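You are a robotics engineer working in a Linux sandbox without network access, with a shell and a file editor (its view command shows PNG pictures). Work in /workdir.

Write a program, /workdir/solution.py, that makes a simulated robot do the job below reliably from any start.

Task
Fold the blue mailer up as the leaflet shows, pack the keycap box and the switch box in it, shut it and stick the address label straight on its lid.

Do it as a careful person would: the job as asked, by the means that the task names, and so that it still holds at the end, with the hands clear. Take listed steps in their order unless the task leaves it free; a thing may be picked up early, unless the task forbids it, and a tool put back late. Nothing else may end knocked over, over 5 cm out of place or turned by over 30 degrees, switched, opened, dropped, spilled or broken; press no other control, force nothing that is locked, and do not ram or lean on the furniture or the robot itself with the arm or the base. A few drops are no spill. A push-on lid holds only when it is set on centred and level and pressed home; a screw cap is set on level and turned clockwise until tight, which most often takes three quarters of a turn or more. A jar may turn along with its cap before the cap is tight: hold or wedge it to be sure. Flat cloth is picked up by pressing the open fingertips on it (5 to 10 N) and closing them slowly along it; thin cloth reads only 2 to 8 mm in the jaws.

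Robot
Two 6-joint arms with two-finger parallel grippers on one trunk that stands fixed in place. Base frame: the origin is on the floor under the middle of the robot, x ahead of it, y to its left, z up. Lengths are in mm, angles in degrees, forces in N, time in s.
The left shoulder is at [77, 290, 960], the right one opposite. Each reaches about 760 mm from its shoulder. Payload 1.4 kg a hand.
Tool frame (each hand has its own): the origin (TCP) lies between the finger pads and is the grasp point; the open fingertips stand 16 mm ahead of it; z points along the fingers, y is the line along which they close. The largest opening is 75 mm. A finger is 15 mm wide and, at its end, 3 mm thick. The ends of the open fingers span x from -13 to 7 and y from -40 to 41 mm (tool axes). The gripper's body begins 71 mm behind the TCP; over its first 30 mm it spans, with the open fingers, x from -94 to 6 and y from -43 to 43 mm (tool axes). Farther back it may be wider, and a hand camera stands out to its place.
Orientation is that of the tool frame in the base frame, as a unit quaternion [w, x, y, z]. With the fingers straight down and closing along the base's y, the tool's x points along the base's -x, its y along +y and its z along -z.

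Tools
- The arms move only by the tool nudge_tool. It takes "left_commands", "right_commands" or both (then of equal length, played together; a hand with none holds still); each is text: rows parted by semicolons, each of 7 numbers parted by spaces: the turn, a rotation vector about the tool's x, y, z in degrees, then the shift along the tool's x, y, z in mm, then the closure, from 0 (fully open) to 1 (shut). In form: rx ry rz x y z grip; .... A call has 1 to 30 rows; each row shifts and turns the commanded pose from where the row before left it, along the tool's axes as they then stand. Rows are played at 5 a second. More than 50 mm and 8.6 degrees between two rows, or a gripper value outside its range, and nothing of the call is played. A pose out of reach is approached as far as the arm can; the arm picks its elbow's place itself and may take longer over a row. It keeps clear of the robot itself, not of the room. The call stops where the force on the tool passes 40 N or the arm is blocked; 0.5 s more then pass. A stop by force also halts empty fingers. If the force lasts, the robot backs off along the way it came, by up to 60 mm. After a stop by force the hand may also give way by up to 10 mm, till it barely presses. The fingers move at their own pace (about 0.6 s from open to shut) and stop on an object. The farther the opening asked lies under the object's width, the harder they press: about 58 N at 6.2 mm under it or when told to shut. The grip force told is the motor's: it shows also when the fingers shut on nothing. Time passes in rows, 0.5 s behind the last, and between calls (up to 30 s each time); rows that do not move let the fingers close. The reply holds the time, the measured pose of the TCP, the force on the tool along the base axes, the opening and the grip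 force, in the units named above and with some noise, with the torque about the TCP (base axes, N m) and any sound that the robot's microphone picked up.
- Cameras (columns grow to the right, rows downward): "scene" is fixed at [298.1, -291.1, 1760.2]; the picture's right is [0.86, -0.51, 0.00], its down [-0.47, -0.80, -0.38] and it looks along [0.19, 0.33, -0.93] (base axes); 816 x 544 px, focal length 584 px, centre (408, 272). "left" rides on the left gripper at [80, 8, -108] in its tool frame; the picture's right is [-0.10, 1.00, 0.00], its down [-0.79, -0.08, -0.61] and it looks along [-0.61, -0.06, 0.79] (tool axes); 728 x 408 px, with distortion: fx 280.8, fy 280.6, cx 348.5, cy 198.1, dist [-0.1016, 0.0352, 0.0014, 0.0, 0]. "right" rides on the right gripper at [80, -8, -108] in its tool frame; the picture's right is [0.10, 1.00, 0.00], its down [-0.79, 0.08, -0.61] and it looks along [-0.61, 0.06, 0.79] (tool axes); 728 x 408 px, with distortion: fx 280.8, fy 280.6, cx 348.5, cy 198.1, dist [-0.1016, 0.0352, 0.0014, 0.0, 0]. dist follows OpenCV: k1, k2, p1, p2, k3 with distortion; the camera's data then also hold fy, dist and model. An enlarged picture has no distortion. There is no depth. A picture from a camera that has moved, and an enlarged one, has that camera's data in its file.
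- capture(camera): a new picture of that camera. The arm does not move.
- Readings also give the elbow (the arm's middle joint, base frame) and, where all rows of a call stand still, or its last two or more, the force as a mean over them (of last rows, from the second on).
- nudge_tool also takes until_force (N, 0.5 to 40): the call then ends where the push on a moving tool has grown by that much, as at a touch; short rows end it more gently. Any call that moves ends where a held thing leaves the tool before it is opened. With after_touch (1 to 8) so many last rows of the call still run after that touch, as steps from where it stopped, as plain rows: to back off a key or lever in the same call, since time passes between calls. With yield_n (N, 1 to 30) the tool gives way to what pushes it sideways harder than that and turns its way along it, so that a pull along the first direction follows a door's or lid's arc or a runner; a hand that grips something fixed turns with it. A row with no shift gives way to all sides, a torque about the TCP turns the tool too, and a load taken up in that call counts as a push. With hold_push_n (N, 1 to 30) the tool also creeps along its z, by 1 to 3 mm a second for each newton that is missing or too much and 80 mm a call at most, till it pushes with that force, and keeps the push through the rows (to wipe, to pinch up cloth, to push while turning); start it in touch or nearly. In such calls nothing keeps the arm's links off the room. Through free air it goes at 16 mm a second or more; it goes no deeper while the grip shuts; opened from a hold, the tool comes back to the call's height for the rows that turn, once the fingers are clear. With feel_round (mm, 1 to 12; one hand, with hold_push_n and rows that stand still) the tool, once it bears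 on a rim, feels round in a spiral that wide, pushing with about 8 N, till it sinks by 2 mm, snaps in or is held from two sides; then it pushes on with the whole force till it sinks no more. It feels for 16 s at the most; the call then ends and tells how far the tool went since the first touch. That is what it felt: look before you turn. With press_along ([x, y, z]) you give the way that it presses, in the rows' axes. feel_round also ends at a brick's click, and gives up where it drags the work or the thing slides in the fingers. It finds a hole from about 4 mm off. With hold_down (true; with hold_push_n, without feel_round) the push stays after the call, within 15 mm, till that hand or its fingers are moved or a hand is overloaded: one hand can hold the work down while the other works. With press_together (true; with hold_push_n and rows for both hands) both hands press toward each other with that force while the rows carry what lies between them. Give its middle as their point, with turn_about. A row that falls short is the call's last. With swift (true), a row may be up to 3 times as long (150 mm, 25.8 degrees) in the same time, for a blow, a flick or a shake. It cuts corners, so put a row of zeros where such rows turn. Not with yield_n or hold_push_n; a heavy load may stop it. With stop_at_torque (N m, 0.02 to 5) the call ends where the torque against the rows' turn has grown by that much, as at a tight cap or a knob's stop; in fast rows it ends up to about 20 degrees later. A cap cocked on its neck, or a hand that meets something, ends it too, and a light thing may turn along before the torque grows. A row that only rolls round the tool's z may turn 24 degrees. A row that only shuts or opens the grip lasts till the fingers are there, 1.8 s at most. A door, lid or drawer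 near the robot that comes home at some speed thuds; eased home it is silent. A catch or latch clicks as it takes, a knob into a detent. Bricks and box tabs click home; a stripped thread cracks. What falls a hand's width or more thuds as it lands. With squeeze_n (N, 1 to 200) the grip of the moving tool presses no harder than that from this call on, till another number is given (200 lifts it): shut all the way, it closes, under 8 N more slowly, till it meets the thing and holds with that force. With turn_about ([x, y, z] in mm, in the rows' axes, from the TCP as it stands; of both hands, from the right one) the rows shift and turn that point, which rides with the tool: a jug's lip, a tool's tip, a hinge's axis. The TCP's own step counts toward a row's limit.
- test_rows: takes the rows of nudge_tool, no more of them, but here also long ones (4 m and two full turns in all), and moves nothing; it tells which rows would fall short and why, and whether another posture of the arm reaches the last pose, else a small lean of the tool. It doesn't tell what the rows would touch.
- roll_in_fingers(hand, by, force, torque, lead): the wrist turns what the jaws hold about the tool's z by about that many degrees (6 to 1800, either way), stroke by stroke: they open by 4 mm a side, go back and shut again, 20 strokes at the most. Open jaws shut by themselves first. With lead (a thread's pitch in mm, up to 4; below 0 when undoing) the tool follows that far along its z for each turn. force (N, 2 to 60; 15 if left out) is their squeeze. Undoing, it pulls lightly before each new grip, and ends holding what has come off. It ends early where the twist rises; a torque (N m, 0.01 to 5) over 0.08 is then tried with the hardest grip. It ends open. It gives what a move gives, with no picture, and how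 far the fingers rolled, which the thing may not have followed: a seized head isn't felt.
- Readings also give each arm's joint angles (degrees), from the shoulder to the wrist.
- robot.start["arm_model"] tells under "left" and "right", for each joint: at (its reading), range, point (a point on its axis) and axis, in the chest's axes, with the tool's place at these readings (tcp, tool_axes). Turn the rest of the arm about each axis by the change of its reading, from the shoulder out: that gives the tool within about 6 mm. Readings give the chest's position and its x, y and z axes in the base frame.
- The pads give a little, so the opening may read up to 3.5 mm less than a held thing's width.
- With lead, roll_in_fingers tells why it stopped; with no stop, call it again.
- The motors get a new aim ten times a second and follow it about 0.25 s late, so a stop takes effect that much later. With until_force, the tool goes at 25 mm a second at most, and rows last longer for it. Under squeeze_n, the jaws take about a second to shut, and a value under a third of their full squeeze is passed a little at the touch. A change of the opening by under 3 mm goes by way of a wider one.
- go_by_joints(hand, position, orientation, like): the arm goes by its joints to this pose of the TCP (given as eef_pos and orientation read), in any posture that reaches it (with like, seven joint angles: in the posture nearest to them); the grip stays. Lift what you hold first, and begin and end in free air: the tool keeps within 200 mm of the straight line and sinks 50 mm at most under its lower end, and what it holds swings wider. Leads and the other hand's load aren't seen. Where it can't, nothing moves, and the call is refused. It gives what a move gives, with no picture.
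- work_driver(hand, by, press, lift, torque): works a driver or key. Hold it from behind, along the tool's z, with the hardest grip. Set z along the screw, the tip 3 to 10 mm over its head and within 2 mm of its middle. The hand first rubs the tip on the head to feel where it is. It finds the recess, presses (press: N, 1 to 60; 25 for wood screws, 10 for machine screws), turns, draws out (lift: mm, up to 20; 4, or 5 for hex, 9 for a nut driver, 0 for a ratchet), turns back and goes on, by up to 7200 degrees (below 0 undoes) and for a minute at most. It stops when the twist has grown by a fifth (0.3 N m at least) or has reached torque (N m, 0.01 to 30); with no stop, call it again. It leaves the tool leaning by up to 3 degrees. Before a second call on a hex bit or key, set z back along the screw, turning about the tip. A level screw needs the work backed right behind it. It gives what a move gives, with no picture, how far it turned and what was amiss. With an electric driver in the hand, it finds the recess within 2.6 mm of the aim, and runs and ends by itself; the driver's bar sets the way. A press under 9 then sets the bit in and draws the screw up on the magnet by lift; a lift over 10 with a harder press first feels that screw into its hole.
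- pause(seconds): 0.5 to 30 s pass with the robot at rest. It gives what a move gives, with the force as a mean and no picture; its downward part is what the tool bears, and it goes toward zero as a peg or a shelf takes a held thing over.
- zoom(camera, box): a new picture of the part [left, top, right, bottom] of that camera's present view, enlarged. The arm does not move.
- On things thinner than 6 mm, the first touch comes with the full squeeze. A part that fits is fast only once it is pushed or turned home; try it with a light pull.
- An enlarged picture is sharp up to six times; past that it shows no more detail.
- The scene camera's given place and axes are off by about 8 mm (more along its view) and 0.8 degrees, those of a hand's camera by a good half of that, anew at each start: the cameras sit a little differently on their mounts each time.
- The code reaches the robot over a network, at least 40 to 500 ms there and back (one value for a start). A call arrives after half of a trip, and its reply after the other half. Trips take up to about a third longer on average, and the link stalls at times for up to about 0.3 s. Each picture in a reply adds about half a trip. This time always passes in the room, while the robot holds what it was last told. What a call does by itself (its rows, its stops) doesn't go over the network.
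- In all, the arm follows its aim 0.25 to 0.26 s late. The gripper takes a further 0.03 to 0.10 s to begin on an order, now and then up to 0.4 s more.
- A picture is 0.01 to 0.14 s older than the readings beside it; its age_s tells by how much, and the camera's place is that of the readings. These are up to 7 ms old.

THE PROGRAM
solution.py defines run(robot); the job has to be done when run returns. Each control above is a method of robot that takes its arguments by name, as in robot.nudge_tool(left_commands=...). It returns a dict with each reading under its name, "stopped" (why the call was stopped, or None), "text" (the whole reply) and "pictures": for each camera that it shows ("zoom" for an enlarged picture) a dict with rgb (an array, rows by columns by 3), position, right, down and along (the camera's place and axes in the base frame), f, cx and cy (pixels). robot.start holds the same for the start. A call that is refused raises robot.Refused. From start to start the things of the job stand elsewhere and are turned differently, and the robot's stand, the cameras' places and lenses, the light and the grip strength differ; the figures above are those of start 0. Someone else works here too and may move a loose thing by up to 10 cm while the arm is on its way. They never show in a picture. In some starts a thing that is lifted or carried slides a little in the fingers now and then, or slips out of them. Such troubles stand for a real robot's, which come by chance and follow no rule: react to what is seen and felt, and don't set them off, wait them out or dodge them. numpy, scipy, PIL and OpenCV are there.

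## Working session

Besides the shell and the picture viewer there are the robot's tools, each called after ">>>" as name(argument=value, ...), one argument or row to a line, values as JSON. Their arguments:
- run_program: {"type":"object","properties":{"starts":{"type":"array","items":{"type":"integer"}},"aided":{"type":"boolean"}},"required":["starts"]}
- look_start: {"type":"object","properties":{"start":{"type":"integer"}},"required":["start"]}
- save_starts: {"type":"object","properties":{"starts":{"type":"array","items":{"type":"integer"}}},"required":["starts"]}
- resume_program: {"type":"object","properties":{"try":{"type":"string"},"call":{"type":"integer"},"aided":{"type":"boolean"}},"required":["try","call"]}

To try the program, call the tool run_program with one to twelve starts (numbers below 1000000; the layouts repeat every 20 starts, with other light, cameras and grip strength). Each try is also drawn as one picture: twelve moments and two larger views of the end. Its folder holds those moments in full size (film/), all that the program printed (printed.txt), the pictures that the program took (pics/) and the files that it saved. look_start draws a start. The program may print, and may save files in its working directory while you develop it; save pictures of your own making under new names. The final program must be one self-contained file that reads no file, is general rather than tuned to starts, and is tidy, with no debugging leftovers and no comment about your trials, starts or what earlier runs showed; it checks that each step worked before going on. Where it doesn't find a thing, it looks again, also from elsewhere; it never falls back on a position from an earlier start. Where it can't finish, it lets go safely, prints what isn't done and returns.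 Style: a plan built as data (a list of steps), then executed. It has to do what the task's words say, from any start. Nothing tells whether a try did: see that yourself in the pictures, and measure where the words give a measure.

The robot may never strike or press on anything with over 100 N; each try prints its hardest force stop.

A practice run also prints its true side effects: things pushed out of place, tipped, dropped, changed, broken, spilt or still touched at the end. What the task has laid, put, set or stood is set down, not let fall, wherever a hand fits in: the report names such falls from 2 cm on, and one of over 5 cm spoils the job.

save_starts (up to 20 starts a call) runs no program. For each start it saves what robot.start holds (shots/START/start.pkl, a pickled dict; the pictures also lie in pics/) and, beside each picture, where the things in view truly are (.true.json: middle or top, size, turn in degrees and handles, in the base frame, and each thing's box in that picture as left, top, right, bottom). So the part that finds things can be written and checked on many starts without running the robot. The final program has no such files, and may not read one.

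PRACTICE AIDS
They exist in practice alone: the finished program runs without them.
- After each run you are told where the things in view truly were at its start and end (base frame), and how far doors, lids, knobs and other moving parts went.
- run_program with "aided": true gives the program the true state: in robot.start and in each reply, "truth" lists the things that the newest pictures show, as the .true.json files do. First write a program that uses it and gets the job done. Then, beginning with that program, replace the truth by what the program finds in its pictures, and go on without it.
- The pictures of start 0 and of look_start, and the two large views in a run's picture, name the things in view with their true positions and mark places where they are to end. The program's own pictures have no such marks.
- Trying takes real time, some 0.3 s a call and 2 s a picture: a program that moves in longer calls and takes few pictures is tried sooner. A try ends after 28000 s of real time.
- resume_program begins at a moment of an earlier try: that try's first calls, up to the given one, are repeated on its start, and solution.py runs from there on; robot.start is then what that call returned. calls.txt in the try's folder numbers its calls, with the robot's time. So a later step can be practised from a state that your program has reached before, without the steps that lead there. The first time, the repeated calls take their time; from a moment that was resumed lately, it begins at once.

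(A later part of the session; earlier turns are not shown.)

```bash
cd /workdir && cat src/job.py
```

```text
# ---------------------------------------------------------------- the steps

WALL_ANGLES = np.arange(0, 100, 2.0)
FLAP_ANGLES = np.arange(0, 130, 3.0)


def box_block(name, top):
    size = BOXES[name][0]
    return Block(top @ pose(p=(0, 0, -size[2] / 2)), size)


def feeder_block(label):
    return Block(label @ pose(p=(0, LABEL_TO_FEEDER, -FEEDER[2] / 2)), FEEDER)


class Job(Bench):
    """The steps of the job. Each raises Trouble unless it has seen, heard or felt that it worked."""

    def find_blank(self):
        for side in SIGN:
            self.reset(side, self.parking[side])
        view = self.picture("scene")
        T, _ = find_mailer(view, self.camera(view), standing(WORKSPACE), {}, 320, np.arange(-180, 180, 4))
        self.belief.expect("mailer", site_of(T), (8, 8, 3))
        if not self.look("scene"):
            raise Trouble("the flat mailer isn't in sight")
        self.survey(view)

    def survey(self, view=None):
        """Find what else stands on the table."""
        view = view or self.picture("scene")
        camera, known = self.camera(view), [apply(self.belief.mailer(), EDGES[name][0]) for name in PANELS]
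        for name, (size, _) in BOXES.items():
            top, match = find_box(view, camera, standing(WORKSPACE, size[2]), name, 450)
            if match > 0.6:
                self.things[name] = box_block(name, top)
                known.append(apply(top, cuboid(size)))
        label, match = find_label(view, camera, standing(WORKSPACE, FEEDER[2]), 420, np.arange(-180, 180, 6), True)
        if match > 0.72:
            self.things.update(feeder=feeder_block(label), label=Block(label, (*LABEL, 10)))
            known += [apply(label, cuboid(FEEDER) + (0, LABEL_TO_FEEDER, 0)), apply(label, rectangle(*LABEL))]
        self.things["clutter"] = Clutter(view, camera, known)

    def calibrate(self, side):
        """Look at the blank from several sides, to learn where the hand truly is."""
        middle = apply(self.belief.mailer(), (0, 20, 0))
        out = middle - FOOT[side]
        frame = standing((*middle[:2], np.degrees(np.arctan2(out[1], out[0])) - 90))
        stances = ((0, 0, 15), (70, -10, 5), (20, 30, 15), (0, 0, 42), (-20, -28, 15), (-70, 12, 5), (90, 0, 30), (40, 0, -10))
        looks, fingertips = 0, False
        for stance in stances:
            aim = hand(side, (0, 0, 0), stance, JAWS).back(100)
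            if not fingertips:
                aim.T = aim.T @ pose(p=(40, 0, 35))
            if looks < 6 and self.margin(side, [aim], frame) > (12 if looks else 30):
                self.reach(side, [aim], frame)
                fingertips = fingertips or self.see_fingertips(side)
                looks += self.look(side)
        self.park(side)
        if looks < 3 or not fingertips:
            raise Trouble(f"the {side} hand's camera didn't see enough")

    def wall_hold(self, side):
        return wall_hold(side, self.angle("front"))

    def lid_hold(self, side):
        return lid_hold(side, self.angle("back"), self.angle("lid"))

    def handles(self):
        """The holds by which the mailer can be moved as it now is."""
        if self.angle("back") < 25:
            kinds = [floor_hold]
        elif self.angle("lid") > 75:
            kinds = [top_hold]
        else:
            kinds = [self.lid_hold, self.wall_hold]
        return [kind(side) for kind in kinds for side in SIGN]

    def bring(self, work, hold=None):
        """Move the mailer to where there is room for some work, and take a hold on it there."""
        work = work + ([(hold.side, hold.way, None)] if hold else [])
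        now, site = self.belief.mailer(), self.site_for(work)
        carries = hold and not hold.force and self.margin(hold.side, hold.way, now) > 3
        if not carries and not np.allclose(site, site_of(now)):
            handle = max(self.handles(), key=lambda handle: min(self.margin(handle.side, handle.way, np.array([now, standing(site)])).min(), 16))
            self.take_hold(handle)
            self.carry(handle.side, self.site_for(work + [(handle.side, handle.way, None)]))
            self.leave(handle.side)
        if hold:
            self.take_hold(hold)
        if carries:
            self.carry(hold.side, self.site_for(work))

    def raise_flap(self, side, flap, tilt):
        """Nip a flap between its edge and its crease and lever it up by tilting the hand, a little higher each time."""
        def aim(*state):
            return nip(side, flap, *state)

        strokes = [aim(15, -3, JAWS, JAWS, 0).but(40 * Z), aim(15, -3, JAWS, JAWS, 0), aim(1, tilt, 50, JAWS, 0), aim(1, tilt, 0, 0, 0)]
        for count in range(10):
            angle = self.angle(flap)
            if angle > 62:
                return
            if not count or self.margin(side, strokes, self.belief.mailer()) < 0:
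                self.bring([(side, strokes + [stroke.but(12 * Y) for stroke in strokes], None)])
            width = WIDTHS[flap] * cos(angle)
            behind, level = min(JAWS - width - (8.5 if angle > 8 else 5.5), 15), -3 if angle < 4 else -1
            down = aim(behind, level, JAWS, JAWS, 13)
            above = down.but((30 + angle / 2) * Z)
            if not count:
                self.approach(side, [above])
            self.reach(side, [above])
            self.stroke(side, [down.but(z * Z) for z in (20, 6, 1)] + [down], 100)
            behind -= 3
            span = self.pinch(side, [aim(behind, level, width + behind, 0, 13)] * 3, 8)
            caught = angle > 30 or span > width - 8
            if caught:
                way = []
                for share in np.arange(1, 7) / 6:
                    rest = behind * max(0, 1 - 1.5 * share)
                    way.append(aim(rest + 1, tilt * share, (width + rest) * (1 - 0.5 * share * (angle > 33)), 0, min(13, 17 - 11 * share)))
                span = self.pinch(side, way, 8)
                span = self.pinch(side, [aim(1, tilt, span, 0, 5)] * 3, 8)
            if span < 8 and angle > 25:
                self.wait(2)
                self.stroke(side, [aim(1, 0, span, 0, 3)] + [aim(14, 0, 40, 40, 0).but(z * Z) for z in (6, 75)], 150)
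                self.belief.expect(flap, 72, 7)
            else:
                self.stroke(side, [aim(8, (tilt - 10) * caught, JAWS, JAWS, 0).but(8 * Z), above.but(5 * Z)], 200)
                self.belief.expect(flap, angle + 8, 6)
            self.inspect(side, {flap: WALL_ANGLES})
        raise Trouble(f"the {flap} flap doesn't come up")

    def raise_back(self, side):
        """Lead the lid over to the front by its tuck flap, till the back wall's crease has set; the other hand holds the mailer."""
        hold, grip, arc = flap_hold(OTHER[side]), tuck_hold(side), lid_arc(side)
        self.bring([(side, grip.way + arc[3::2] + front_push(side)[::5], hold.aim)], hold)
        self.take_hold(grip)
        self.stroke(side, arc, 100)
        self.wait(9)
        self.exits[side] = [(0, 0, 0), (0, -22, 55)]
        self.stroke(side, [aim.but() for aim in arc[9:5:-1]], 150)
        self.leave(side)
        for crease, angle, spread in (("back", 80, 5), ("lid", 1, 3), ("tuck", 22, 8)):
            self.belief.expect(crease, angle, spread)
        self.peer(side, apply(self.belief.mailer(), (0, 0, 70)))
        self.inspect(side, {"back": WALL_ANGLES})
        if self.angle("back") < 74:
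            raise Trouble("the back wall leans out")

    def set_front(self, side):
        """Push the front wall in as far as it goes, so that it springs back to upright."""
        hold, push = flap_hold(OTHER[side]), front_push(side)
        way = [push[0].but(45 * Z)] + push
        if not self.exits[hold.side]:
            self.bring([(side, way, hold.aim)], hold)
        self.approach(side, way)
        self.stroke(side, way, 100)
        self.wait(6)
        self.pinch(side, [push[1]], 50)
        self.stroke(side, way[:1], 150)
        self.leave(hold.side)
        self.belief.expect("front", 82, 4)
        self.inspect(side, {"front": WALL_ANGLES})
        if self.angle("front") < 79:
            raise Trouble("the front wall leans out")

    def fold_ears(self, side):
        """Sweep the ears of one side in, while the other hand holds the front wall upright."""
        other = OTHER[side]
        held = wall_grip(other, 88).but(force=(0, 0, -4))
        sweeps = {"front": ear_sweep(side, "front", 88), "back": ear_sweep(side, "back", self.angle("back"))}
        self.bring([(side, sweeps["front"] + sweeps["back"], held)], self.wall_hold(other))
        self.stroke(other, [held])
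        front = self.angle("front")
        self.belief.expect("front", 88, 2)
        for wall, sweep in sweeps.items():
            ear = f"{side} {wall} ear"
            if self.angle(ear) < 82:
                self.approach(side, sweep)
                self.stroke(side, sweep)
                self.wait(4)
                self.stroke(side, [aim.but() for aim in sweep[-2:3:-1]] + [sweep[4].but(mirrored(side, (30, 0, 50)))], 150)
                self.belief.expect(ear, 90, 8)
                self.belief.loosen("mailer", (2, 2, 1.5))
                self.belief.loosen("back", 2)
        self.leave(other)
        self.belief.expect("front", front, 2)
        ears = {f"{side} {wall} ear": FLAP_ANGLES for wall in sweeps}
        self.inspect(other, ears)
        if min(map(self.angle, ears)) < 82:
            raise Trouble("an ear sprang back")

    def fold_side(self, side):
        """Tip the mailer by its lid, get under a side's flap, roll it over the ears and push it home."""
        other = OTHER[side]
        held, upright = lid_grip(other, self.angle("back") - 3), lid_grip(other, 89, 11).but(force=(0, 0, -0.5))
        tipped, under, roll = held.placed(side_lifted(side)), under_flap(side), flap_roll(side)
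        self.bring([(side, under + roll[::2] + [side_grip(side, 9)], upright), (other, [held, tipped, upright], None)], self.lid_hold(other))
        self.approach(side, under)
        self.stroke(other, [tipped])
        self.stroke(side, under)
        self.stroke(other, [held])
        self.stroke(side, roll[:3])
        self.stroke(other, [upright])
        clicks = self.clicks
        self.stroke(side, roll[3:], 60)
        self.exits[side] = [(0, 0, 4), (0, -25, 70)]
        self.pinch(side, [side_grip(side, 21)] * 6, 60)
        self.pinch(side, [side_grip(side, 21)] * 2, 7)
        self.stroke(side, [side_grip(side, height, 0, force) for height, force in ((15, 3), (10, 8), (9, 13), (9, 13), (9, 13))], 40)
        for crease, angle, spread in ((side + " outer", 90, 2), (side + " top", 81, 3), (side + " inner", 99, 3), ("back", 90, 3),
                                      (side + " front ear", 90, 0.1), (side + " back ear", 90, 0.1), ("lid", 0, 3)):
            self.belief.expect(crease, angle, spread)
        self.leave(side)
        self.stroke(other, [lid_grip(other, 88)])
        self.leave(other)
        self.inspect(side)
        if self.clicks == clicks:
            raise Trouble("the side's tab didn't click home")

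    def sight_box(self, name):
        """Search the table for a box: with the scene camera, and then with the hands."""
        size = BOXES[name][0]
        self.unshade(apply(standing(WORKSPACE), np.mgrid[-350:351:50, -250:251:50, 0:1].reshape(3, -1).T), 0.05)
        view = self.picture("scene")
        top, match = find_box(view, self.camera(view), standing(WORKSPACE, size[2]), name, 450)
        for side, x, y in [(side, x, y * SIGN[side]) for side in SIGN for x, y in ((550, 220), (300, 220), (450, 0))]:
            if match < 0.6 and self.peer(side, (x, y, TABLE_Z), 200):
                view = self.picture(side)
                top, match = find_box(view, self.camera(view), standing((x, y, -90), size[2]), name, 250)
        if match < 0.6:
            raise Trouble(f"the {name} isn't in sight")
        self.things[name] = box_block(name, top)

    def box_grips(self, name, leans):
        """The ways to grip a box: the room that each has, the hand, the box's frame and the lean."""
        frames = [standing(site_of(self.things[name].T) + (0, 0, turn)) for turn in (0, 180)]
        return [(self.margin(side, [box_grip(side, lean, 70).but((0, 0, z)) for z in (0, 45)], frame, ignore=name), side, frame, lean)
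                for side in SIGN for frame in frames for lean in leans]

    def pick_box(self, name, side, frame, lean):
        size, aim, arm = BOXES[name][0], box_grip(side, lean, 70), self.arms[side]
        self.reach(side, [aim.but((0, 0, 45))], frame)
        view = self.picture(side)
        top, match = find_box(view, self.camera(view), standing(site_of(frame), size[2]), name, 130)
        if match < 0.6:
            raise Trouble(f"the {name} is gone")
        self.things[name], arm.frame = box_block(name, top), standing(site_of(top))
        if np.abs(wrap(site_of(top) - site_of(frame))).max() > 20:
            raise Trouble(f"the {name} has moved")
        self.stroke(side, [aim.but((0, 0, 30)), aim], 100)
        self.settle(side)
        self.exits[side] = [(0, 0, 0), (0, 0, 45)]
        if abs(self.pinch(side, [aim.but(opening=0)] * 6, 14) - size[0]) > 4:
            self.stroke(side, [aim], 200)
            raise Trouble(f"the {name} isn't between the jaws")
        self.exits[side] = []
        arm.load = Block(inv(arm.aim.T) @ self.things.pop(name).T, size).balls()
        self.stroke(side, [aim.but((0, 0, 35), 0)])

    def put_box(self, name, side, way):
        width, arm = BOXES[name][0][0], self.arms[side]
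        if arm.opening < width - 5:
            raise Trouble(f"the {name} slipped out")
        self.stroke(side, way)
        arm.load = NO_LOAD
        self.stroke(side, [way[-1].but(), way[-1].but(opening=width + 9), way[0].but(opening=width + 9)], 150)

    def pack(self, name, half):
        """Lay a box in one half of the mailer."""
        size = BOXES[name][0]
        self.sight_box(name)
        room, side, frame, lean = max(self.box_grips(name, (27, 33, 39, 44)), key=lambda grip: min(grip[0], 15) + 3 * (grip[1] == half) - abs(grip[3] - 33) / 6)
        if room < 5:
            raise Trouble(f"the {name} can't be gripped")
        way = [aim.but(mirrored(side, (-52 * (side != half), 0, 0)), force=aim.force) for aim in box_lowering(side, lean)]
        if self.margin(side, way, self.belief.mailer()) < 8:
            self.bring([(side, way, None)])
        self.pick_box(name, side, frame, lean)
        self.approach(side, way)
        self.put_box(name, side, way)
        self.inspect(side)
        view = self.picture(side)
        top, match = find_box(view, self.camera(view), self.belief.mailer() @ pose(p=(0, 0, size[2] + CARD / 2)), name, 40)
        corners = apply(inv(self.belief.mailer()) @ top, cuboid(size))
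        if match < 0.5 or (np.abs(corners[:, :2]) > (77, 54)).any():
            raise Trouble(f"the {name} doesn't lie in the mailer")

    def fold_wing(self, side):
        """Sweep a wing round with one finger and pinch it to the lid."""
        sweep, shut = wing_sweep(side), wing_grip(side, 8).but(opening=0)
        self.approach(side, sweep)
        self.stroke(side, sweep, 70)
        self.exits[side] = [(0, -9, 0), mirrored(side, (50, -9, 15))]
        self.pinch(side, [sweep[-1].toward(shut, share) for share in (0.2, 0.4, 0.6, 0.8, 1, 1, 1)], 20)
        self.belief.expect(side + " wing", 170, 5)

    def shut(self, side):
        """Fold the wings and the tuck flap in, and lead the lid down with the flap bent till it is inside the front wall."""
        other = OTHER[side]
        held, leaning = lid_grip(side, 90), wing_grip(other, 8, 20).but(opening=0)
        sweep, closing = tuck_sweep(side, 20) + [over_tuck(side, 20, 113)], lid_closing(side)
        self.bring([(other, wing_sweep(other) + [leaning], held), (side, wing_sweep(side) + sweep, leaning), (side, closing, None)], self.lid_hold(side))
        self.fold_wing(other)
        self.fold_wing(side)
        self.wait(2)
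        self.leave(side)
        self.belief.expect(side + " wing", 97, 5)
        self.stroke(other, [leaning])
        self.belief.expect("lid", 18, 3)
        self.belief.loosen("mailer", (4, 4, 2))
        self.look("scene")
        self.reach(side, sweep)
        self.stroke(side, sweep, 70)
        self.exits[side] = [(0, 0, 0), (0, 0, 60)]
        self.leave(other)
        self.belief.expect(other + " wing", 100, 5)
        self.belief.expect("tuck", 113, 5)
        self.park(other)
        self.stroke(side, closing, 60)
        self.wait(5)
        self.leave(side)
        for crease, angle, spread in (("lid", 90, 6), ("tuck", 88, 0.1), ("left wing", 95, 0.1), ("right wing", 95, 0.1)):
            self.belief.expect(crease, angle, spread)
        self.belief.loosen("mailer", (12, 12, 4))
        self.unshade(self.card())
        self.look("scene")
        if self.angle("lid") + self.angle("back") < 176:
            raise Trouble("the lid isn't shut")

    def label_laying(self, side, stance, length):
        """The hanging label's far end touches the lid first; then the jaws swing down about it."""
        slope = 95 + stance[1]
        way = [label_grip(side, stance, LABEL[1] / 2 - length * cos(a), LID_TOP + 1 + length * sin(a)) for a in np.linspace(slope, 13, 4)]
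        return [aim.but((*LABEL_PLACE, 0)) for aim in [way[0].but((0, 0, 25))] + way]

    def stick_label(self):
        """Scoop the label's free end off the feeder, lay it on the lid, and pin it there while the jaws let go."""
        label = self.things["label"].T
        options = [(side, tilt, lean) for side in SIGN for tilt in (-58, -52) for lean in (-10, 0, 10, 20, 30, 40)]

        def room(option):
            side, tilt, lean = option
            return min(self.margin(side, label_scoop(side, (90, tilt, lean))[:1], label, ignore="label"), 14) - abs(lean - 10) / 8 - (tilt + 58) / 3

        side, tilt, lean = max(options, key=room)
        other, stance = OTHER[side], (90, tilt, lean)
        laying, pin = self.label_laying(side, (90, -50, lean), 70), label_hold(other)
        presses = [top_hold(other, LABEL_PLACE[0], LABEL_PLACE[1] + y, 34, 6) for y in (26, 0, -26)]
        self.bring([(side, laying + [laying[-1].but((0, -40, 0))], None), (other, pin.way, laying[-1]), (other, [press.aim for press in presses], None)])
        scoop = label_scoop(side, stance)
        self.reach(side, [scoop[0].but((0, 0, 50))], label)
        view = self.picture(side)
        label, match = find_label(view, self.camera(view), label, 20, np.arange(-12, 13, 4))
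        if match < 0.6:
            raise Trouble("the label isn't on the feeder")
        self.arms[side].frame = label
        self.stroke(side, scoop[:2], 60)
        self.settle(side)
        self.stroke(side, scoop[2:], 40)
        self.pinch(side, [label_grip(side, stance, -25, z, opening) for z, opening in ((4, 20), (6, 14), (7, 9), (8, 4), (9, 0), (9, 0), (9, 0))], 20)
        self.stroke(side, [label_grip(side, stance, -20, 35), label_grip(side, stance, -25, 70)], 40)
        self.things.pop("label")
        self.reach(side, laying)
        self.stroke(side, laying, 40)
        self.exits[side] = [(0, 0, 0), (0, -9, -5), (0, -31, 0), (0, -40, 35)]
        self.take_hold(pin)
        self.stroke(side, [laying[-1].but(opening=10)], 40)
        self.park(side)
        for press in presses:
            self.take_hold(press)
        self.park(other)


PLAN = [
    ("find the mailer", Job.find_blank, ()),
    ("calibrate the left arm", Job.calibrate, ("left",)),
    ("calibrate the right arm", Job.calibrate, ("right",)),
    ("survey the table", Job.survey, ()),
    ("raise the front wall", Job.raise_flap, ("left", "front", 42)),
    ("raise the tuck flap", Job.raise_flap, ("left", "tuck", 48)),
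    ("raise the back wall", Job.raise_back, ("left",)),
    ("set the front wall upright", Job.set_front, ("left",)),
    ("fold the left ears in", Job.fold_ears, ("left",)),
    ("fold the right ears in", Job.fold_ears, ("right",)),
    ("fold the left side", Job.fold_side, ("left",)),
    ("fold the right side", Job.fold_side, ("right",)),
    ("pack the keycap box", Job.pack, ("keycap box", "left")),
    ("pack the switch box", Job.pack, ("switch box", "right")),
    ("shut the lid", Job.shut, ("left",)),
    ("stick the label on", Job.stick_label, ()),
]
```

```bash
cd /workdir && cat src/bench.py src/motion.py
```

```text
# ---------------------------------------------------------------- working at the table

USUAL_SITE = np.array([380.0, 70, -90])
SITE_GRID = np.mgrid[-120:136:15, -180:181:15, -45:46:7.5].reshape(3, -1).T


def parking(side, eye):
    """The tool's pose, out of the way, at which an arm hides least of the table from an eye."""
    spots = np.mgrid[200:701:25, -330:371:25, 750:751].reshape(3, -1).T
    weights = np.exp(-((spots[:, :2] - (400, 40)) ** 2).sum(1) / 250 ** 2)
    postures = [np.array([-swing, 0, 92, 78, 90, 0.0]) for swing in range(20, 91, 10)]
    hidden = [weights @ shaded(eye, spots, shading_balls(side, q, JAWS)) / weights.sum() - q[0] / 5000 for q in postures]
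    return forward(side, postures[np.argmin(hidden)])[0]


class Bench(Body):
    """The robot at its table: it looks at the mailer, and moves in a thing's frame, clear of what stands there."""

    def __init__(self, robot):
        super().__init__(robot)
        self.things = {}
        self.exits = {side: [] for side in SIGN}
        self.parking = {side: parking(side, self.lenses["scene"].told[:3, 3]) for side in SIGN}

    def angle(self, crease):
        return self.belief.get(crease)[0]

    def card(self):
        return apply(self.belief.mailer(), card_points(self.belief.angles()))

    def blocks(self):
        return list(self.things.values()) + panel_blocks(self.belief.mailer(), self.belief.angles())

    # Planning

    def margin(self, side, aims, frame, partner=None, ignore=None):
        """How much room (mm or degrees) a stroke has to the arm's limits, the things and the other hand's aim.

        frame may be a stack of frames.
        """
        blocks = TRUNK + [thing for name, thing in self.things.items() if name != ignore]
        gaps = []
        for aim in aims:
            q, room = inverse(side, frame @ aim.T)
            balls = arm_balls(side, q, aim.opening)
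            gaps += [room - 3, clearance(balls, blocks) - 3]
            if partner:
                others = arm_balls(OTHER[side], inverse(OTHER[side], frame @ partner.T)[0], partner.opening)
                apart = balls[..., -BULKY:, None, :] - others[..., None, -BULKY:, :] * (1, 1, 1, -1)
                gaps.append((np.linalg.norm(apart[..., :3], axis=-1) - apart[..., 3]).min((-1, -2)) - 10)
        return np.min(gaps, 0)

    def best_site(self, now, usual, gaps, enough=16.0):
        """The site at which the least of some gaps (functions of sites) is widest, and that gap; near sites count for more."""
        sites = np.r_[[now], usual + SITE_GRID]
        costs = sum(np.linalg.norm((sites - site) * (1, 1, 3), axis=1) / 50 for site in (now, usual))
        costs[0] -= 3
        best, choice = -np.inf, None
        for batch in np.split(np.argsort(costs), [1, 50, 250, 1000, 3000]):
            least = np.full(len(batch), enough)
            for gap in gaps:
                hopeful = least - costs[batch] > best
                batch, least = batch[hopeful], least[hopeful]
                if len(batch):
                    least = np.minimum(least, gap(sites[batch]))
            if (least - costs[batch] > best).any():
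                i = np.argmax(least - costs[batch])
                best, choice = least[i] - costs[batch[i]], (sites[batch[i]], least[i])
        return choice

    def site_for(self, work):
        """Where the mailer should lie for some strokes, each given as a hand, its aims and the other hand's aim."""
        now, card = self.belief.get("mailer"), card_points(self.belief.angles())
        footprint = card[(card[:, 2] < 5) & (np.abs(card[:, 0]) < 100)]

        def free(sites):
            return np.min([thing.distance(apply(standing(sites), card)).min(-1) for thing in self.things.values()], 0)

        def room(side, aim, partner):
            return lambda sites: self.margin(side, [aim], standing(sites), partner)

        slack = 18 - min(free(now), 10)
        gaps = [room(side, aim, None) for side, aims, _ in work for aim in aims[::-1]]
        gaps += [free, lambda sites: self.things["clutter"].support(apply(standing(sites), footprint)).min(-1) + 10]
        gaps += [lambda sites, share=share: free(now + share * (sites - now)) + slack for share in (0.2, 0.4, 0.6, 0.8)]
        gaps += [room(side, aim, partner) for side, aims, partner in work if partner for aim in aims]
        site, least = self.best_site(now, USUAL_SITE, gaps)
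        if least < -3:
            raise Trouble("there is no room on the table for this")
        return site

    # Moving

    def reach(self, side, aims, frame=None):
        """Take a hand to the first aim of a stroke; the other hand makes room if it is free."""
        self.leave(side)
        arm, other = self.arms[side], OTHER[side]
        arm.frame = self.belief.mailer() if frame is None else frame
        aims = [aim.placed(arm.frame) for aim in aims]
        if not self.exits[other] and clearance(np.array([self.balls(side, aim) for aim in aims]), [], self.balls(other)).min() < 30:
            self.park(other)
        self.travel(side, aims[0], self.blocks())

    def approach(self, side, aims):
        """Reach a stroke's first aim and see from there where the mailer is."""
        self.reach(side, aims)
        self.look(side)
        self.arms[side].frame = self.belief.mailer()

    def stroke(self, side, aims, speed=80.0):
        self.move(side, [aim.placed(self.arms[side].frame) for aim in aims], speed)

    def pinch(self, side, aims, force):
        """Play one row for each aim, with jaws that squeeze this hard; gives their opening."""
        aims = [aim.placed(self.arms[side].frame) for aim in aims]
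        self.play(side, [(aim, self.belief.joints(side, aim.T)) for aim in aims], squeeze_n=force)
        return self.arms[side].opening

    def take_hold(self, hold):
        side, aim = hold.side, hold.aim
        self.approach(side, hold.way)
        self.exits[side] = [(0, 0, 0), hold.outside]
        if hold.force:
            self.stroke(side, [hold.way[0], aim.but(8 * Z), aim.but(1.5 * Z), aim.but(1.5 * Z, force=-hold.force * Z)], 110)
            return
        self.stroke(side, hold.way, 100)
        self.settle(side)
        if not 1 < self.pinch(side, [aim.but(opening=opening) for opening in (24, 11, 0, 0, 0)], 50) < 6:
            raise Trouble(f"the {side} hand didn't get hold of the card")

    def leave(self, side):
        """Let go of the card, if a hand holds it."""
        arm, shifts, self.exits[side] = self.arms[side], self.exits[side], []
        if shifts:
            opening = 34.0 if arm.aim.opening < arm.opening - 0.7 else arm.aim.opening
            self.move(side, [arm.aim.but(arm.frame[:3, :3] @ shift, opening) for shift in shifts], 150)

    def park(self, side):
        self.leave(side)
        if np.linalg.norm(self.arms[side].aim.T[:3, 3] - self.parking[side][:3, 3]) > 40:
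            self.travel(side, Aim(self.parking[side], self.arms[side].aim.opening), self.blocks())

    def carry(self, side, site):
        """Take the mailer to a site with the hand that grips it or presses on it."""
        arm, now = self.arms[side], self.belief.get("mailer")
        if np.allclose(site, now):
            return
        start, moves = arm.aim, [standing(now + share * (site - now)) @ inv(standing(now)) for share in (0, 0.5, 1)]
        pull = 0.55 * start.force[2] * unit((start.T - moves[-1] @ start.T)[:3, 3])
        self.move(side, [Aim(D @ start.T, start.opening, start.force + pull) for D in moves] + [start.placed(moves[-1])], 90)
        arm.frame = moves[-1] @ arm.frame
        self.belief.x[self.belief.index["mailer"]] = site
        self.belief.loosen("mailer", (8, 8, 4))
        self.look("scene")

    # Looking

    def look(self, name, scans=None):
        """Bring the belief up to date from one picture; scans names creases and the angles they may have.

        Gives whether the mailer and those creases were seen.
        """
        belief = self.belief
        view = self.picture(name, self.card() if name == "scene" else None, 30)
        before = {side: belief.tool(side, arm.wanted) for side, arm in self.arms.items()}
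        seen = belief.see_mailer(view)
        for crease, candidates in (scans or {}).items() if seen else ():
            angle = scan_crease(view, inv(self.camera(view)) @ belief.mailer(), belief.angles(), crease, candidates)
            if angle is None:
                seen = False
            elif abs(angle - self.angle(crease)) > 4:
                belief.expect(crease, angle, 2)
        for side, arm in self.arms.items():
            change = belief.tool(side, arm.wanted) @ inv(before[side])
            arm.aim, arm.frame = arm.aim.placed(change), change @ arm.frame
        return seen

    def peer(self, side, point, distance=110.0, skip=0):
        """Take a hand to where its camera has a good view of a point; False if it can't."""
        frame = pose(standing(WORKSPACE)[:3, :3], point)
        aims = [hand(side, (0, 0, 0), (azimuth, 0, lean), JAWS).back(distance) for lean in (5, 25, 45) for azimuth in (0, 45, 90)]
        aims = [aim for aim in aims if self.margin(side, [aim], frame) > 10 and clearance(self.balls(side, aim.placed(frame)), self.blocks()) > 15]
        if len(aims) > skip:
            self.reach(side, [aims[skip]], frame)
        return len(aims) > skip

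    def unshade(self, points, share=0.2):
        """Park the free arms that hide more than a share of some points from the scene camera."""
        for side, arm in self.arms.items():
            if not self.exits[side] and shaded(self.lenses["scene"].told[:3, 3], points, shading_balls(side, arm.q, arm.opening)).mean() > share:
                self.park(side)

    def inspect(self, side, scans=None):
        """Look at the mailer with one camera after another, till it and the creases in scans are seen."""
        self.belief.loosen("mailer", (4, 4, 2))
        if self.look(side, scans):
            return
        self.belief.loosen("mailer", (10, 10, 4))
        self.unshade(self.card())
        if self.look("scene", scans):
            return
        self.locate()
        for side in (side, OTHER[side]):
            if self.peer(side, apply(self.belief.mailer(), (0, 0, 50))) and self.look(side, scans):
                return
        raise Trouble("the mailer can't be made out")

    def locate(self):
        """Search for the mailer round its last place, with both arms out of the way."""
        belief = self.belief
        for side in SIGN:
            self.leave(side)
        for side in SIGN:
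            self.park(side)
        view = self.picture("scene", self.card(), 150)
        T = belief.mailer()
        for crease in ("back", "lid", "left outer", "right outer"):
            now = self.angle(crease)
            options = {angle: find_mailer(view, self.camera(view), T, {**belief.angles(), crease: angle}, 130, np.arange(-40, 41, 4))
                       for angle in (np.arange(0, 91, 15) if belief.spread(crease) > 5 else [now])}
            angle = max(options, key=lambda angle: options[angle][1])
            T = options[angle][0]
            belief.expect(crease, angle, min(belief.spread(crease)[0], 6))
        belief.expect("mailer", site_of(T), (8, 8, 3))
        return self.look("scene")


# ---------------------------------------------------------------- moving the arms

STIFFNESS = np.radians([80, 80, 80, 10, 10, 10])    # N m per degree of lag
JAWS = 75.0
TIP = np.array([0.5, 0, 16.0])


class Trouble(Exception):
    """A step didn't come out as it should."""


class Aim:
    """A true tool pose, the opening of the jaws and the force that the fingertips are to put on the world."""

    def __init__(self, T, opening=0.0, force=(0, 0, 0)):
        self.T, self.opening, self.force = T, opening, np.asarray(force, float)

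    def toward(self, other, s):
        return Aim(blend(self.T, other.T, s), (1 - s) * self.opening + s * other.opening,
                   (1 - s) * self.force + s * other.force)

    def but(self, shift=(0, 0, 0), opening=None, force=(0, 0, 0)):
        return Aim(pose(p=shift) @ self.T, self.opening if opening is None else opening, force)

    def back(self, distance):
        return Aim(self.T @ pose(p=(0, 0, -distance)), self.opening)

    def placed(self, frame):
        return Aim(frame @ self.T, self.opening, frame[:3, :3] @ self.force)


class Arm:
    """One arm: its last reading and aim, the pose that its motors were told, its load and the frame it works in."""

    def __init__(self, side, reply):
        self.side, self.load, self.frame = side, NO_LOAD, np.eye(4)
        self.read(reply)
        self.aim = Aim(read_pose(reply, side), self.opening)
        self.halt(reply)

    def halt(self, reply):
        """After a stop, the motors are told to stay where the arm is."""
        self.told, self.aim = read_pose(reply, self.side), self.aim.but()
        self.wanted, self.sense, self.trim = self.q, np.zeros(6), np.zeros(6)

    def read(self, reply):
        self.q = inverse(self.side, read_pose(reply, self.side))[0]
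        self.opening = reply[self.side + "_grip_width"]

    def row(self, aim, q):
        """The next row, led ahead of the joint readings q by what friction and the aim's force will take."""
        T, at, along = forward(self.side, q)
        self.sense = np.clip(self.sense + (q - self.wanted) / 0.12, -1, 1)
        friction = np.array([0.25, 0.2, 0.5, 0.5, 0.53, 0.47]) + (0, 0.06, 0, 0, 0, 0) * np.abs(gravity_torque(self.side, q))
        torque = cross(along, apply(T, TIP) - at) @ aim.force / 1000
        lead = q + self.sense * friction + self.trim + torque / STIFFNESS
        told = forward(self.side, np.clip(lead, JOINT_RANGE[:, 0] + (3, 3, 22, 3, 3, 3), JOINT_RANGE[:, 1] - 3))[0]
        step = inv(self.told) @ told
        self.told, self.aim, self.wanted = told, aim, q
        return [*rotvec(step[:3, :3]), *step[:3, 3], np.clip(1 - aim.opening / JAWS, 0, 1)]


class Body:
    """Both arms, moved along true poses."""

    def __init__(self, robot):
        self.robot, self.belief = robot, Belief()
        self.arms = {side: Arm(side, robot.start) for side in SIGN}
        self.lenses = {name: View(name, picture) for name, picture in robot.start["pictures"].items()}
        self.gains = {name: white_balance(lens) for name, lens in self.lenses.items()}
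        self.mounts = {side: inv(self.arms[side].told) @ self.lenses[side].told for side in SIGN}
        self.clicks = 0

    def tool(self, side):
        return self.belief.tool(side, self.arms[side].q)

    def take(self, reply):
        for arm in self.arms.values():
            arm.read(reply)
        self.clicks += "click" in reply["text"]

    def reset(self, side, T):
        """Go to a pose as it is read, which also makes the motors' aim known."""
        arm = self.arms[side]
        x, y, z, w = Rotation.from_matrix(T[:3, :3]).as_quat()
        self.take(self.robot.go_by_joints(hand=side, position=T[:3, 3].tolist(), orientation=[w, x, y, z]))
        arm.told, arm.wanted, arm.sense = T, inverse(side, T)[0], np.zeros(6)
        arm.aim = Aim(self.belief.tool(side, arm.wanted), arm.aim.opening)

    def steps(self, side, aims, speed, by_joints):
        """The aims and joint readings, one for each row, along a way."""
        arm, out = self.arms[side], []
        last = Aim(self.belief.tool(side, arm.wanted), arm.aim.opening, arm.aim.force)
        last_q = arm.wanted
        for aim in aims:
            q = self.belief.joints(side, aim.T)
            D = inv(last.T) @ aim.T
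            effort = max(np.linalg.norm(D[:3, 3]), 4 * np.linalg.norm(rotvec(D[:3, :3])), 4 * np.abs(q - last_q).max())
            count = int(max(effort / (0.2 * speed), np.linalg.norm(aim.force - last.force) / 5,
                            abs(aim.opening - last.opening) / min(25, 0.4 * speed))) + 1
            for s in np.arange(1, count + 1) / count:
                between = last.toward(aim, s)
                out.append((between, last_q + s * (q - last_q) if by_joints else self.belief.joints(side, between.T)))
            last, last_q = aim, q
        return out

    def play(self, side, steps, **options):
        """Send the rows. Card that folds between the jaws can end a call as if it had slipped; the rest is then sent anew."""
        arm = self.arms[side]
        while steps:
            rows = np.array([arm.row(*step) for step in steps[:30]])
            swift = np.linalg.norm(rows[:, :3], axis=1).max() > 8.5 or np.linalg.norm(rows[:, 3:6], axis=1).max() > 49
            text = "; ".join(" ".join(f"{v:.4f}" for v in row) for row in rows)
            reply = self.robot.nudge_tool(swift=bool(swift), **{side + "_commands": text}, **options)
            self.take(reply)
            why = reply["stopped"] or ("out of reach" if "short by" in reply["text"] else "")
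            if why:
                arm.halt(reply)
                if "left the tool" not in why:
                    arm.aim = Aim(self.tool(side), arm.aim.opening)
                    raise Trouble(f"the {side} arm was stopped ({why})")
            row = re.search(r"row (\d+)", why)
            steps = steps[int(row.group(1)) if row else 30:]

    def move(self, side, aims, speed, by_joints=False):
        self.play(side, self.steps(side, aims, speed, by_joints))

    def balls(self, side, aim=None):
        aim = aim or self.arms[side].aim
        return arm_balls(side, inverse(side, aim.T)[0], aim.opening, self.arms[side].load)

    def travel(self, side, aim, blocks, speed=300.0):
        """Take a hand to an aim through free air, round the blocks and the other arm."""
        now = self.arms[side].aim
        if inverse(side, aim.T)[1] < -2 or clearance(self.balls(side, aim), [TABLE] + TRUNK, self.balls(OTHER[side])) < 0:
            raise Trouble(f"the {side} hand can't get there")
        way = route(side, inverse(side, now.T)[0], inverse(side, aim.T)[0], {now.opening, aim.opening},
                    self.arms[side].load, [TABLE] + TRUNK + blocks, self.balls(OTHER[side]))
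        if way is None:
            raise Trouble(f"there is no clear way for the {side} hand")
        stops = [Aim(forward(side, q)[0], aim.opening) for q in way[:-1] for _ in range(2)]
        self.move(side, stops + [aim], speed, by_joints=True)

    def settle(self, side, within=1.0):
        """Take out what friction has left between a free hand and its aim."""
        arm = self.arms[side]
        q = self.belief.joints(side, arm.aim.T)
        for _ in range(3):
            if np.linalg.norm(apply(self.tool(side), TIP) - apply(arm.aim.T, TIP)) < within:
                break
            short = np.sign(q - arm.q) == np.sign(arm.sense)
            arm.trim = np.clip(np.where(short, arm.trim + (q - arm.q), 0), -1, 1)
            arm.wanted = arm.q
            self.play(side, [(arm.aim, q)])
        arm.trim = np.zeros(6)

    def picture(self, name, points=None, margin=0.0):
        """A new picture in which the arms are marked; with points, enlarged to hold them and a margin."""
        if points is None:
            picture = self.robot.capture(camera=name)["pictures"][name]
        else:
            lens = self.lenses[name]
            camera = self.camera(lens) if name == "scene" else self.tool(name) @ self.mounts[name]
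            points = np.concatenate([np.add(points, shift) for shift in np.r_[np.eye(3), -np.eye(3)] * margin])
            pixels = lens.project(apply(inv(camera), points))
            half = lens.size / 2 * np.clip((np.ptp(pixels, axis=0) / lens.size).max(), 1 / 6, 1)
            middle = np.clip((pixels.min(0) + pixels.max(0)) / 2, half, lens.size - half)
            box = [int(round(v)) for v in (*(middle - half), *(middle + half))]
            picture = self.robot.zoom(camera=name, box=box)["pictures"]["zoom"]
        view = View(name, picture, None if name == "scene" else self.arms[name].q, self.gains[name])
        for side, arm in self.arms.items():
            balls = shading_balls(side, inverse(side, self.tool(side))[0], arm.opening)
            view.cover(apply(inv(self.camera(view)), balls[:, :3]), balls[:, 3])
        return view

    def camera(self, view):
        return self.belief.camera(view)()

    def see_fingertips(self, side):
        """Learn how the hand's camera sits from where it sees the open fingertips, with the blank behind them."""
        arm, mount = self.arms[side], self.mounts[side]
        frame = [(x, y, z) for x, z in ((20, 25), (-5, -15)) for y in (-58, 58)]
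        view = self.picture(side, apply(self.tool(side), frame))
        tips = np.array([(5.6, s * (arm.opening / 2 + 1.0), 15.7) for s in (-1, 1)])
        guesses, behind = (view.project(apply(inv(mount), tips - (0, 0, back))) for back in (0, 20))
        found = [find_fingertip(view, guess, unit(guess - root)) for guess, root in zip(guesses, behind)]
        if any(tip is None for tip in found):
            return False
        self.belief.observe(lambda x: (view.project(apply(inv(mount @ twist(self.belief.get(side + " mount", x))), tips))
                                       - found).ravel(), 0.15 * view.focal[0] / 150)
        return True

    def wait(self, seconds):
        self.take(self.robot.pause(seconds=seconds))
```

```bash
cd /workdir && cat src/strokes.py src/model.py
```

```text
# ---------------------------------------------------------------- strokes, in the frame of the thing worked on
# They are written for the right hand and the mailer's right half; hand() mirrors them for the left ones.

WIDTHS = {"front": 56.6, "tuck": 50.0}
LABEL_PLACE = (20.0, 2.0)
LID_TOP = 58.0


def mirrored(side, v):
    return np.multiply(v, (-SIGN[side], 1, 1))


def hand(side, point, stance, opening=0.0, finger=0, force=(0, 0, 0)):
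    """The aim that puts a fingertip (+1, -1, or 0 for the middle between them) on a point.

    stance: where the camera points (0 to the front, 90 outward), the tilt toward finger +1, the lean toward the camera.
    """
    azimuth, tilt, lean = stance
    camera, across, up = np.array([[sin(azimuth), -cos(azimuth), 0], [cos(azimuth), sin(azimuth), 0], [0, 0, 1]])
    tilted, closing = up * cos(tilt) + across * sin(tilt), across * cos(tilt) - up * sin(tilt)
    x, z = mirrored(side, [camera * cos(lean) - tilted * sin(lean), -tilted * cos(lean) - camera * sin(lean)])
    R = np.c_[x, np.cross(z, x), z]
    return Aim(pose(R, mirrored(side, point - closing * finger * opening / 2) - R @ TIP), opening, mirrored(side, force))


def on(panel, u, v, angles, off=0.0):
    """Where a point of the flat blank comes to lie; off is its distance from the panel's middle, toward the outer face."""
    return apply(panel_poses(angles)[panel], (u, v, -off))


class Hold:
    """A way to hold the mailer: the hand comes to an aim from an offset, and presses with a force or else grips."""

    def __init__(self, side, aim, outside, force=0.0):
        self.side, self.aim, self.outside, self.force = side, aim, mirrored(side, outside), force
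        self.way = [aim.but(self.outside), aim]


def floor_hold(side):
    return Hold(side, hand(side, (10, 5, 1.5), (90, 0, 0), 70), (0, 0, 62), 12)


def flap_hold(side):
    return Hold(side, hand(side, (126, -6, 2.5), (0, 32, 25)), (0, 0, 62), 12)


def wall_hold(side, front):
    return Hold(side, wall_grip(side, front, 34), (25, -6, 50))


def lid_hold(side, back, lid):
    return Hold(side, lid_grip(side, back, lid, 40), (75, 5, 30))


def tuck_hold(side):
    return Hold(side, lid_arc(side)[0].but((0, 6, 2), 46), (0, 0, 66))


def top_hold(side, x=0.0, y=2.0, opening=70.0, force=8.0):
    return Hold(side, hand(side, mirrored(side, (x, y, LID_TOP - 1)), (0, 0, 10), opening), (0, 0, 28), force)


def nip(side, flap, behind, tilt, span, opening, force):
    """One fingertip on the card behind a flap's crease, the other a span away from it at the flap's edge."""
    x, finger = {"front": (25, 1), "tuck": (0, -1)}[flap]
    point = (x, PANELS[flap][1][1] + finger * behind, 1.5)
    return hand(side, point, (90, finger * tilt, 0), span, finger).but(opening=opening, force=-force * Z)


def front_push(side):
    return [hand(side, on("front", 15, -94, {"front": angle}, 4), (90, -24, 25), force=force * np.array([0, sin(angle), cos(angle)]))
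            for angle, force in ((55, 0), (75, 0), (95, 2), (115, 2), (135, 2), (155, 4.5))]


def lid_arc(side):
    """The jaws hold the tuck flap's foot and lead it round the back wall's crease, pulling the lid straight."""
    way = []
    for angle, tilt, pull in ((0, 18, 0), (10, 18, 0), (25, 18, 0), (45, 18, 0), (60, 18, 0.5), (75, 18, 0.5), (92, 18, 0.5),
                              (105, 18, 1), (120, 32, 1), (130, 36, 1.2), (140, 41, 1.5), (150, 43, 1.5)):
        outward, onward = np.array([[0, cos(angle), sin(angle)], [0, -sin(angle), cos(angle)]])
        point = (20, 50.5 - 8 * sin(tilt), 8 * cos(tilt)) + 154.2 * outward
        way.append(hand(side, point, (90, -tilt, 5), force=(pull * outward + onward) * (angle > 0)))
    return way


def wall_grip(side, front, opening=0.0):
    return hand(side, on("front", 42, -80.5, {"front": front}), (90, front - 90, 30), opening)


def lid_grip(side, back, lid=0.0, opening=0.0):
    return hand(side, on("lid", 56, 160, {"back": back, "lid": lid}), (90, 90 - back - lid, 57), opening)


def side_grip(side, height, opening=0.0, force=0.0):
    return hand(side, (76.5, 16, height), (0, 0, 47), opening, 0, (0, 0, -force))


def side_lifted(side):
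    """The pose of the mailer that lifts the flap on one side."""
    return pose(p=(0, 0, 3)) @ hinge((80.25 * SIGN[side], 0, 0), (0, SIGN[side], 0), 10)


def ear_sweep(side, wall, angle):
    """A fingertip's way round an ear's crease, from outside."""
    ear, way = f"right {wall} ear", []
    for turn in (-25, 0, 25, 50, 75, 100, 125, 158):
        share = max(turn, 0) / 158
        if wall == "back":
            v, angles, stance = 65, {wall: angle + 3 * (turn > 0) * max(cos(turn), -0.3)}, (0, 48 + 10 * share, 30 + 5 * share)
        else:
            v, angles, stance = -65, {wall: angle}, (0, 48 + 4 * share, 20 - 8 * share)
        point, inward = (on(ear, 109, v, {**angles, ear: turn}, off) for off in (4, 3))
        way.append(hand(side, point, stance, force=1.2 * (turn > 0) * (inward - point)))
    return [way[0].but(mirrored(side, (35, 0, 30)))] + way


def under_flap(side):
    return [hand(side, apply(side_lifted("right"), (x, -5, z)), (0, 52, 20)) for x, z in ((222, -8), (215, -27), (178, -24), (178, -10))]


def flap_roll(side):
    """One fingertip leads the flap up, over the ears and down inside, while the other comes to back the outer wall."""
    way = []
    for outer, over, tilt, span in ((40, 0, 52, 0), (60, 0, 48, 0), (78, 0, 42, 0), (90, 0, 40, 10), (90, 25, 36, 30),
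                                    (90, 50, 32, 42), (90, 75, 28, None), (90, 100, 24, None), (90, 125, 18, None),
                                    (90, 150, 10, None), (90, 170, 3, None)):
        top = min(0.7 * over, 90)
        point = on("right inner", 179, -8, {"right outer": outer, "right top": top, "right inner": over - top}, 2.5)
        span = (82.5 - point[0]) / cos(tilt) if span is None else span
        way.append(hand(side, point, (0, tilt, 15 + outer / 4), span, -1))
    return way + [side_grip(side, 21, 22).but(mirrored(side, (-4, 0, 0)))]


def wing_sweep(side):
    way = [hand(side, on("lid", u, 158, {"back": 90}, -ahead), (90, 0, 62), 48, -1)
           for u, ahead in ((102, -14), (102, 2), (97, 19), (85, 30), (70, 32), (56, 27), (48, 18))]
    return [way[0].but(mirrored(side, (35, 0, 10)))] + way


def wing_grip(side, opening, lid=0.0):
    return hand(side, on("lid", 46, 158, {"back": 90, "lid": lid}, 2), (90, -lid, 62), opening, 1)


def tuck_sweep(side, lid):
    way = [hand(side, on("tuck", 15, 241.7, {"back": 90, "lid": lid, "tuck": tuck}, 2.5), (90, 10 - lid + tuck / 5, 25), 56, -1)
           for tuck in (-22, 15, 45, 75, 100, 113)]
    return [way[0].but((0, 0, 40))] + way


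def on_lid(side, lid, tilt, opening, force=0.0):
    return hand(side, on("lid", 15, 167.7, {"back": 90, "lid": lid}, 1.5), (90, tilt, 25), opening, 1, (0, 0, -force))


def over_tuck(side, lid, tuck):
    """One fingertip on the lid and the other on the tuck flap, which they keep bent."""
    angles = {"tuck": tuck}
    return on_lid(side, lid, 90 - lid - tuck / 2, np.linalg.norm(on("tuck", 0, 241.7, angles, 1.5) - on("lid", 0, 167.7, angles, 1.5)))


def lid_closing(side):
    return ([over_tuck(side, lid, 120) for lid in (35, 50, 60, 70)]
            + [on_lid(side, *state) for state in ((71, -20, 45), (74, 0, 55), (90, 10, 70), (92, 10, 70, 6))])


def box_grip(side, lean, opening=0.0):
    return hand(side, (0, 2, 6), (0, 0, lean), opening)


def box_lowering(side, lean):
    place = hand(side, (26, 3, 8), (0, 0, lean))
    return [place.but((0, -8, 85)), place.but((0, -2, 50)), place.but((0, 0, 4)), place.but(force=(0, 0, -4))]


def label_grip(side, stance, y, z, opening=0.0):
    """The lower fingertip at a point under the label's middle line."""
    return hand(side, (0, y, z), stance, opening, -1)


def label_scoop(side, stance):
    return [label_grip(side, stance, *state) for state in ((-62, -14, 40), (-25, -14, 40), (-25, 2, 26))]


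def label_hold(side):
    return Hold(side, hand(side, (5, 12, LID_TOP - 0.5), (110, 0, 40), 22).but((*LABEL_PLACE, 0)), (10, 0, 30), 5)


# ---------------------------------------------------------------- the mailer's cut
# Mailer frame: origin in the middle of the floor panel, x to the right, y to the back, z up.

CARD = 2.9


def both_halves(right_half):
    return right_half + [(-x, y) for x, y in right_half[::-1]]


def make_panels():
    """name: (parent, hinge point, hinge axis, outline), all as in the flat blank."""
    notch = [(10.5 * np.sin(a), -107.1 + 10.5 * np.cos(a)) for a in np.radians([12, 38, 64, 90])]
    corner = [(43.2 + 21 * np.cos(a), 233.7 + 21 * np.sin(a)) for a in np.radians([0, 22.5, 45, 67.5, 90])]
    panels = {
        "floor": (None, None, None, both_halves([(80.25, -50.5), (80.25, 50.5)])),
        "front": ("floor", (0, -50.5, 0), (-1, 0, 0), both_halves(notch + [(76.85, -107.1), (76.85, -50.5)])),
        "back": ("floor", (0, 50.5, 0), (1, 0, 0), both_halves([(76.85, 50.5), (76.85, 107.3)])),
        "lid": ("back", (0, 107.3, 0), (1, 0, 0), both_halves([(69.3, 107.3), (69.3, 204.7)])),
        "tuck": ("lid", (0, 204.7, 0), (1, 0, 0), both_halves([(64.2, 204.7)] + corner)),
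    }
    ear = [(76.85, 53.4), (118.6, 53.4), (122.6, 57.5), (122.6, 88.6), (97.5, 103.2), (76.85, 104.4)]
    sided = {
        "front ear": ("front", 76.85, [(x, -y) for x, y in ear[::-1]]),
        "back ear": ("back", 76.85, ear),
        "wing": ("lid", 69.1, [(69.1, 109.5), (76.8, 110.6), (82.4, 113.1), (91.5, 119.2), (100, 127.5),
                               (110.3, 140.5), (116, 150.4), (116, 180.9), (69.1, 197.8)]),
        "outer": ("floor", 80.25, [(80.25, -50.5), (85, -51.9), (137.3, -51.9), (137.3, 51.9), (85, 51.9), (80.25, 50.5)]),
        "top": ("outer", 137.3, [(137.3, -47.7), (144.05, -47.7), (144.05, 47.7), (137.3, 47.7)]),
        "inner": ("top", 144.05, [(144.05, -47.7), (197.9, -44.5), (197.9, -10.3), (200.9, -7.7),
                                  (200.9, 7.7), (197.9, 10.3), (197.9, 44.5), (144.05, 47.7)]),
    }
    for side, s in (("left", -1), ("right", 1)):
        for name, (parent, x, outline) in sided.items():
            parent = f"{side} {parent}" if parent in sided else parent
            panels[f"{side} {name}"] = (parent, (s * x, 0, 0), (0, -s, 0), [(s * u, v) for u, v in outline[::s]])
    return panels


PANELS = make_panels()
CREASES = [name for name in PANELS if name != "floor"]


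def panel_poses(angles):
    """For each panel, the pose that takes its flat points to their folded place."""
    poses = {}
    for name, (parent, point, axis, _) in PANELS.items():
        poses[name] = poses[parent] @ hinge(point, axis, angles.get(name, 0.0)) if parent else np.eye(4)
    return poses


def draw_blank():
    """A map of the flat blank in cells of half a millimetre; each holds its panel's number."""
    cells = np.full((1200, 1200), 255, np.uint8)
    for number, panel in enumerate(PANELS.values()):
        cv2.fillPoly(cells, [np.round(np.array(panel[3]) * 2 + 600).astype(np.int32)], number)
    return cells


BLANK = draw_blank()


def panel_at(points):
    cells = np.clip(points[..., :2] * 2 + 600.5, 0, 1199).astype(int)
    return BLANK[cells[..., 1], cells[..., 0]]


def edge_samples(outline, step=5.0):
    """Pairs of points on both faces along an anticlockwise outline, the edge's direction, and whether it is a cut."""
    points, tangents = [], []
    for a, b in zip(np.array(outline), np.roll(outline, -1, axis=0)):
        count = max(1, round(np.linalg.norm(b - a) / step))
        for s in (np.arange(count) + 0.5) / count:
            for z in (-CARD / 2, CARD / 2):
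                points.append([*(a + s * (b - a)), z])
                tangents.append([*unit(b - a), 0])
    return np.array(points), np.array(tangents), panel_at(points + np.cross(tangents, (0, 0, 1))) == 255


EDGES = {name: edge_samples(panel[3]) for name, panel in PANELS.items()}


def card_points(angles):
    """Points spread along all edges of the mailer."""
    return np.concatenate([apply(P, EDGES[name][0][::6]) for name, P in panel_poses(angles).items()])
```

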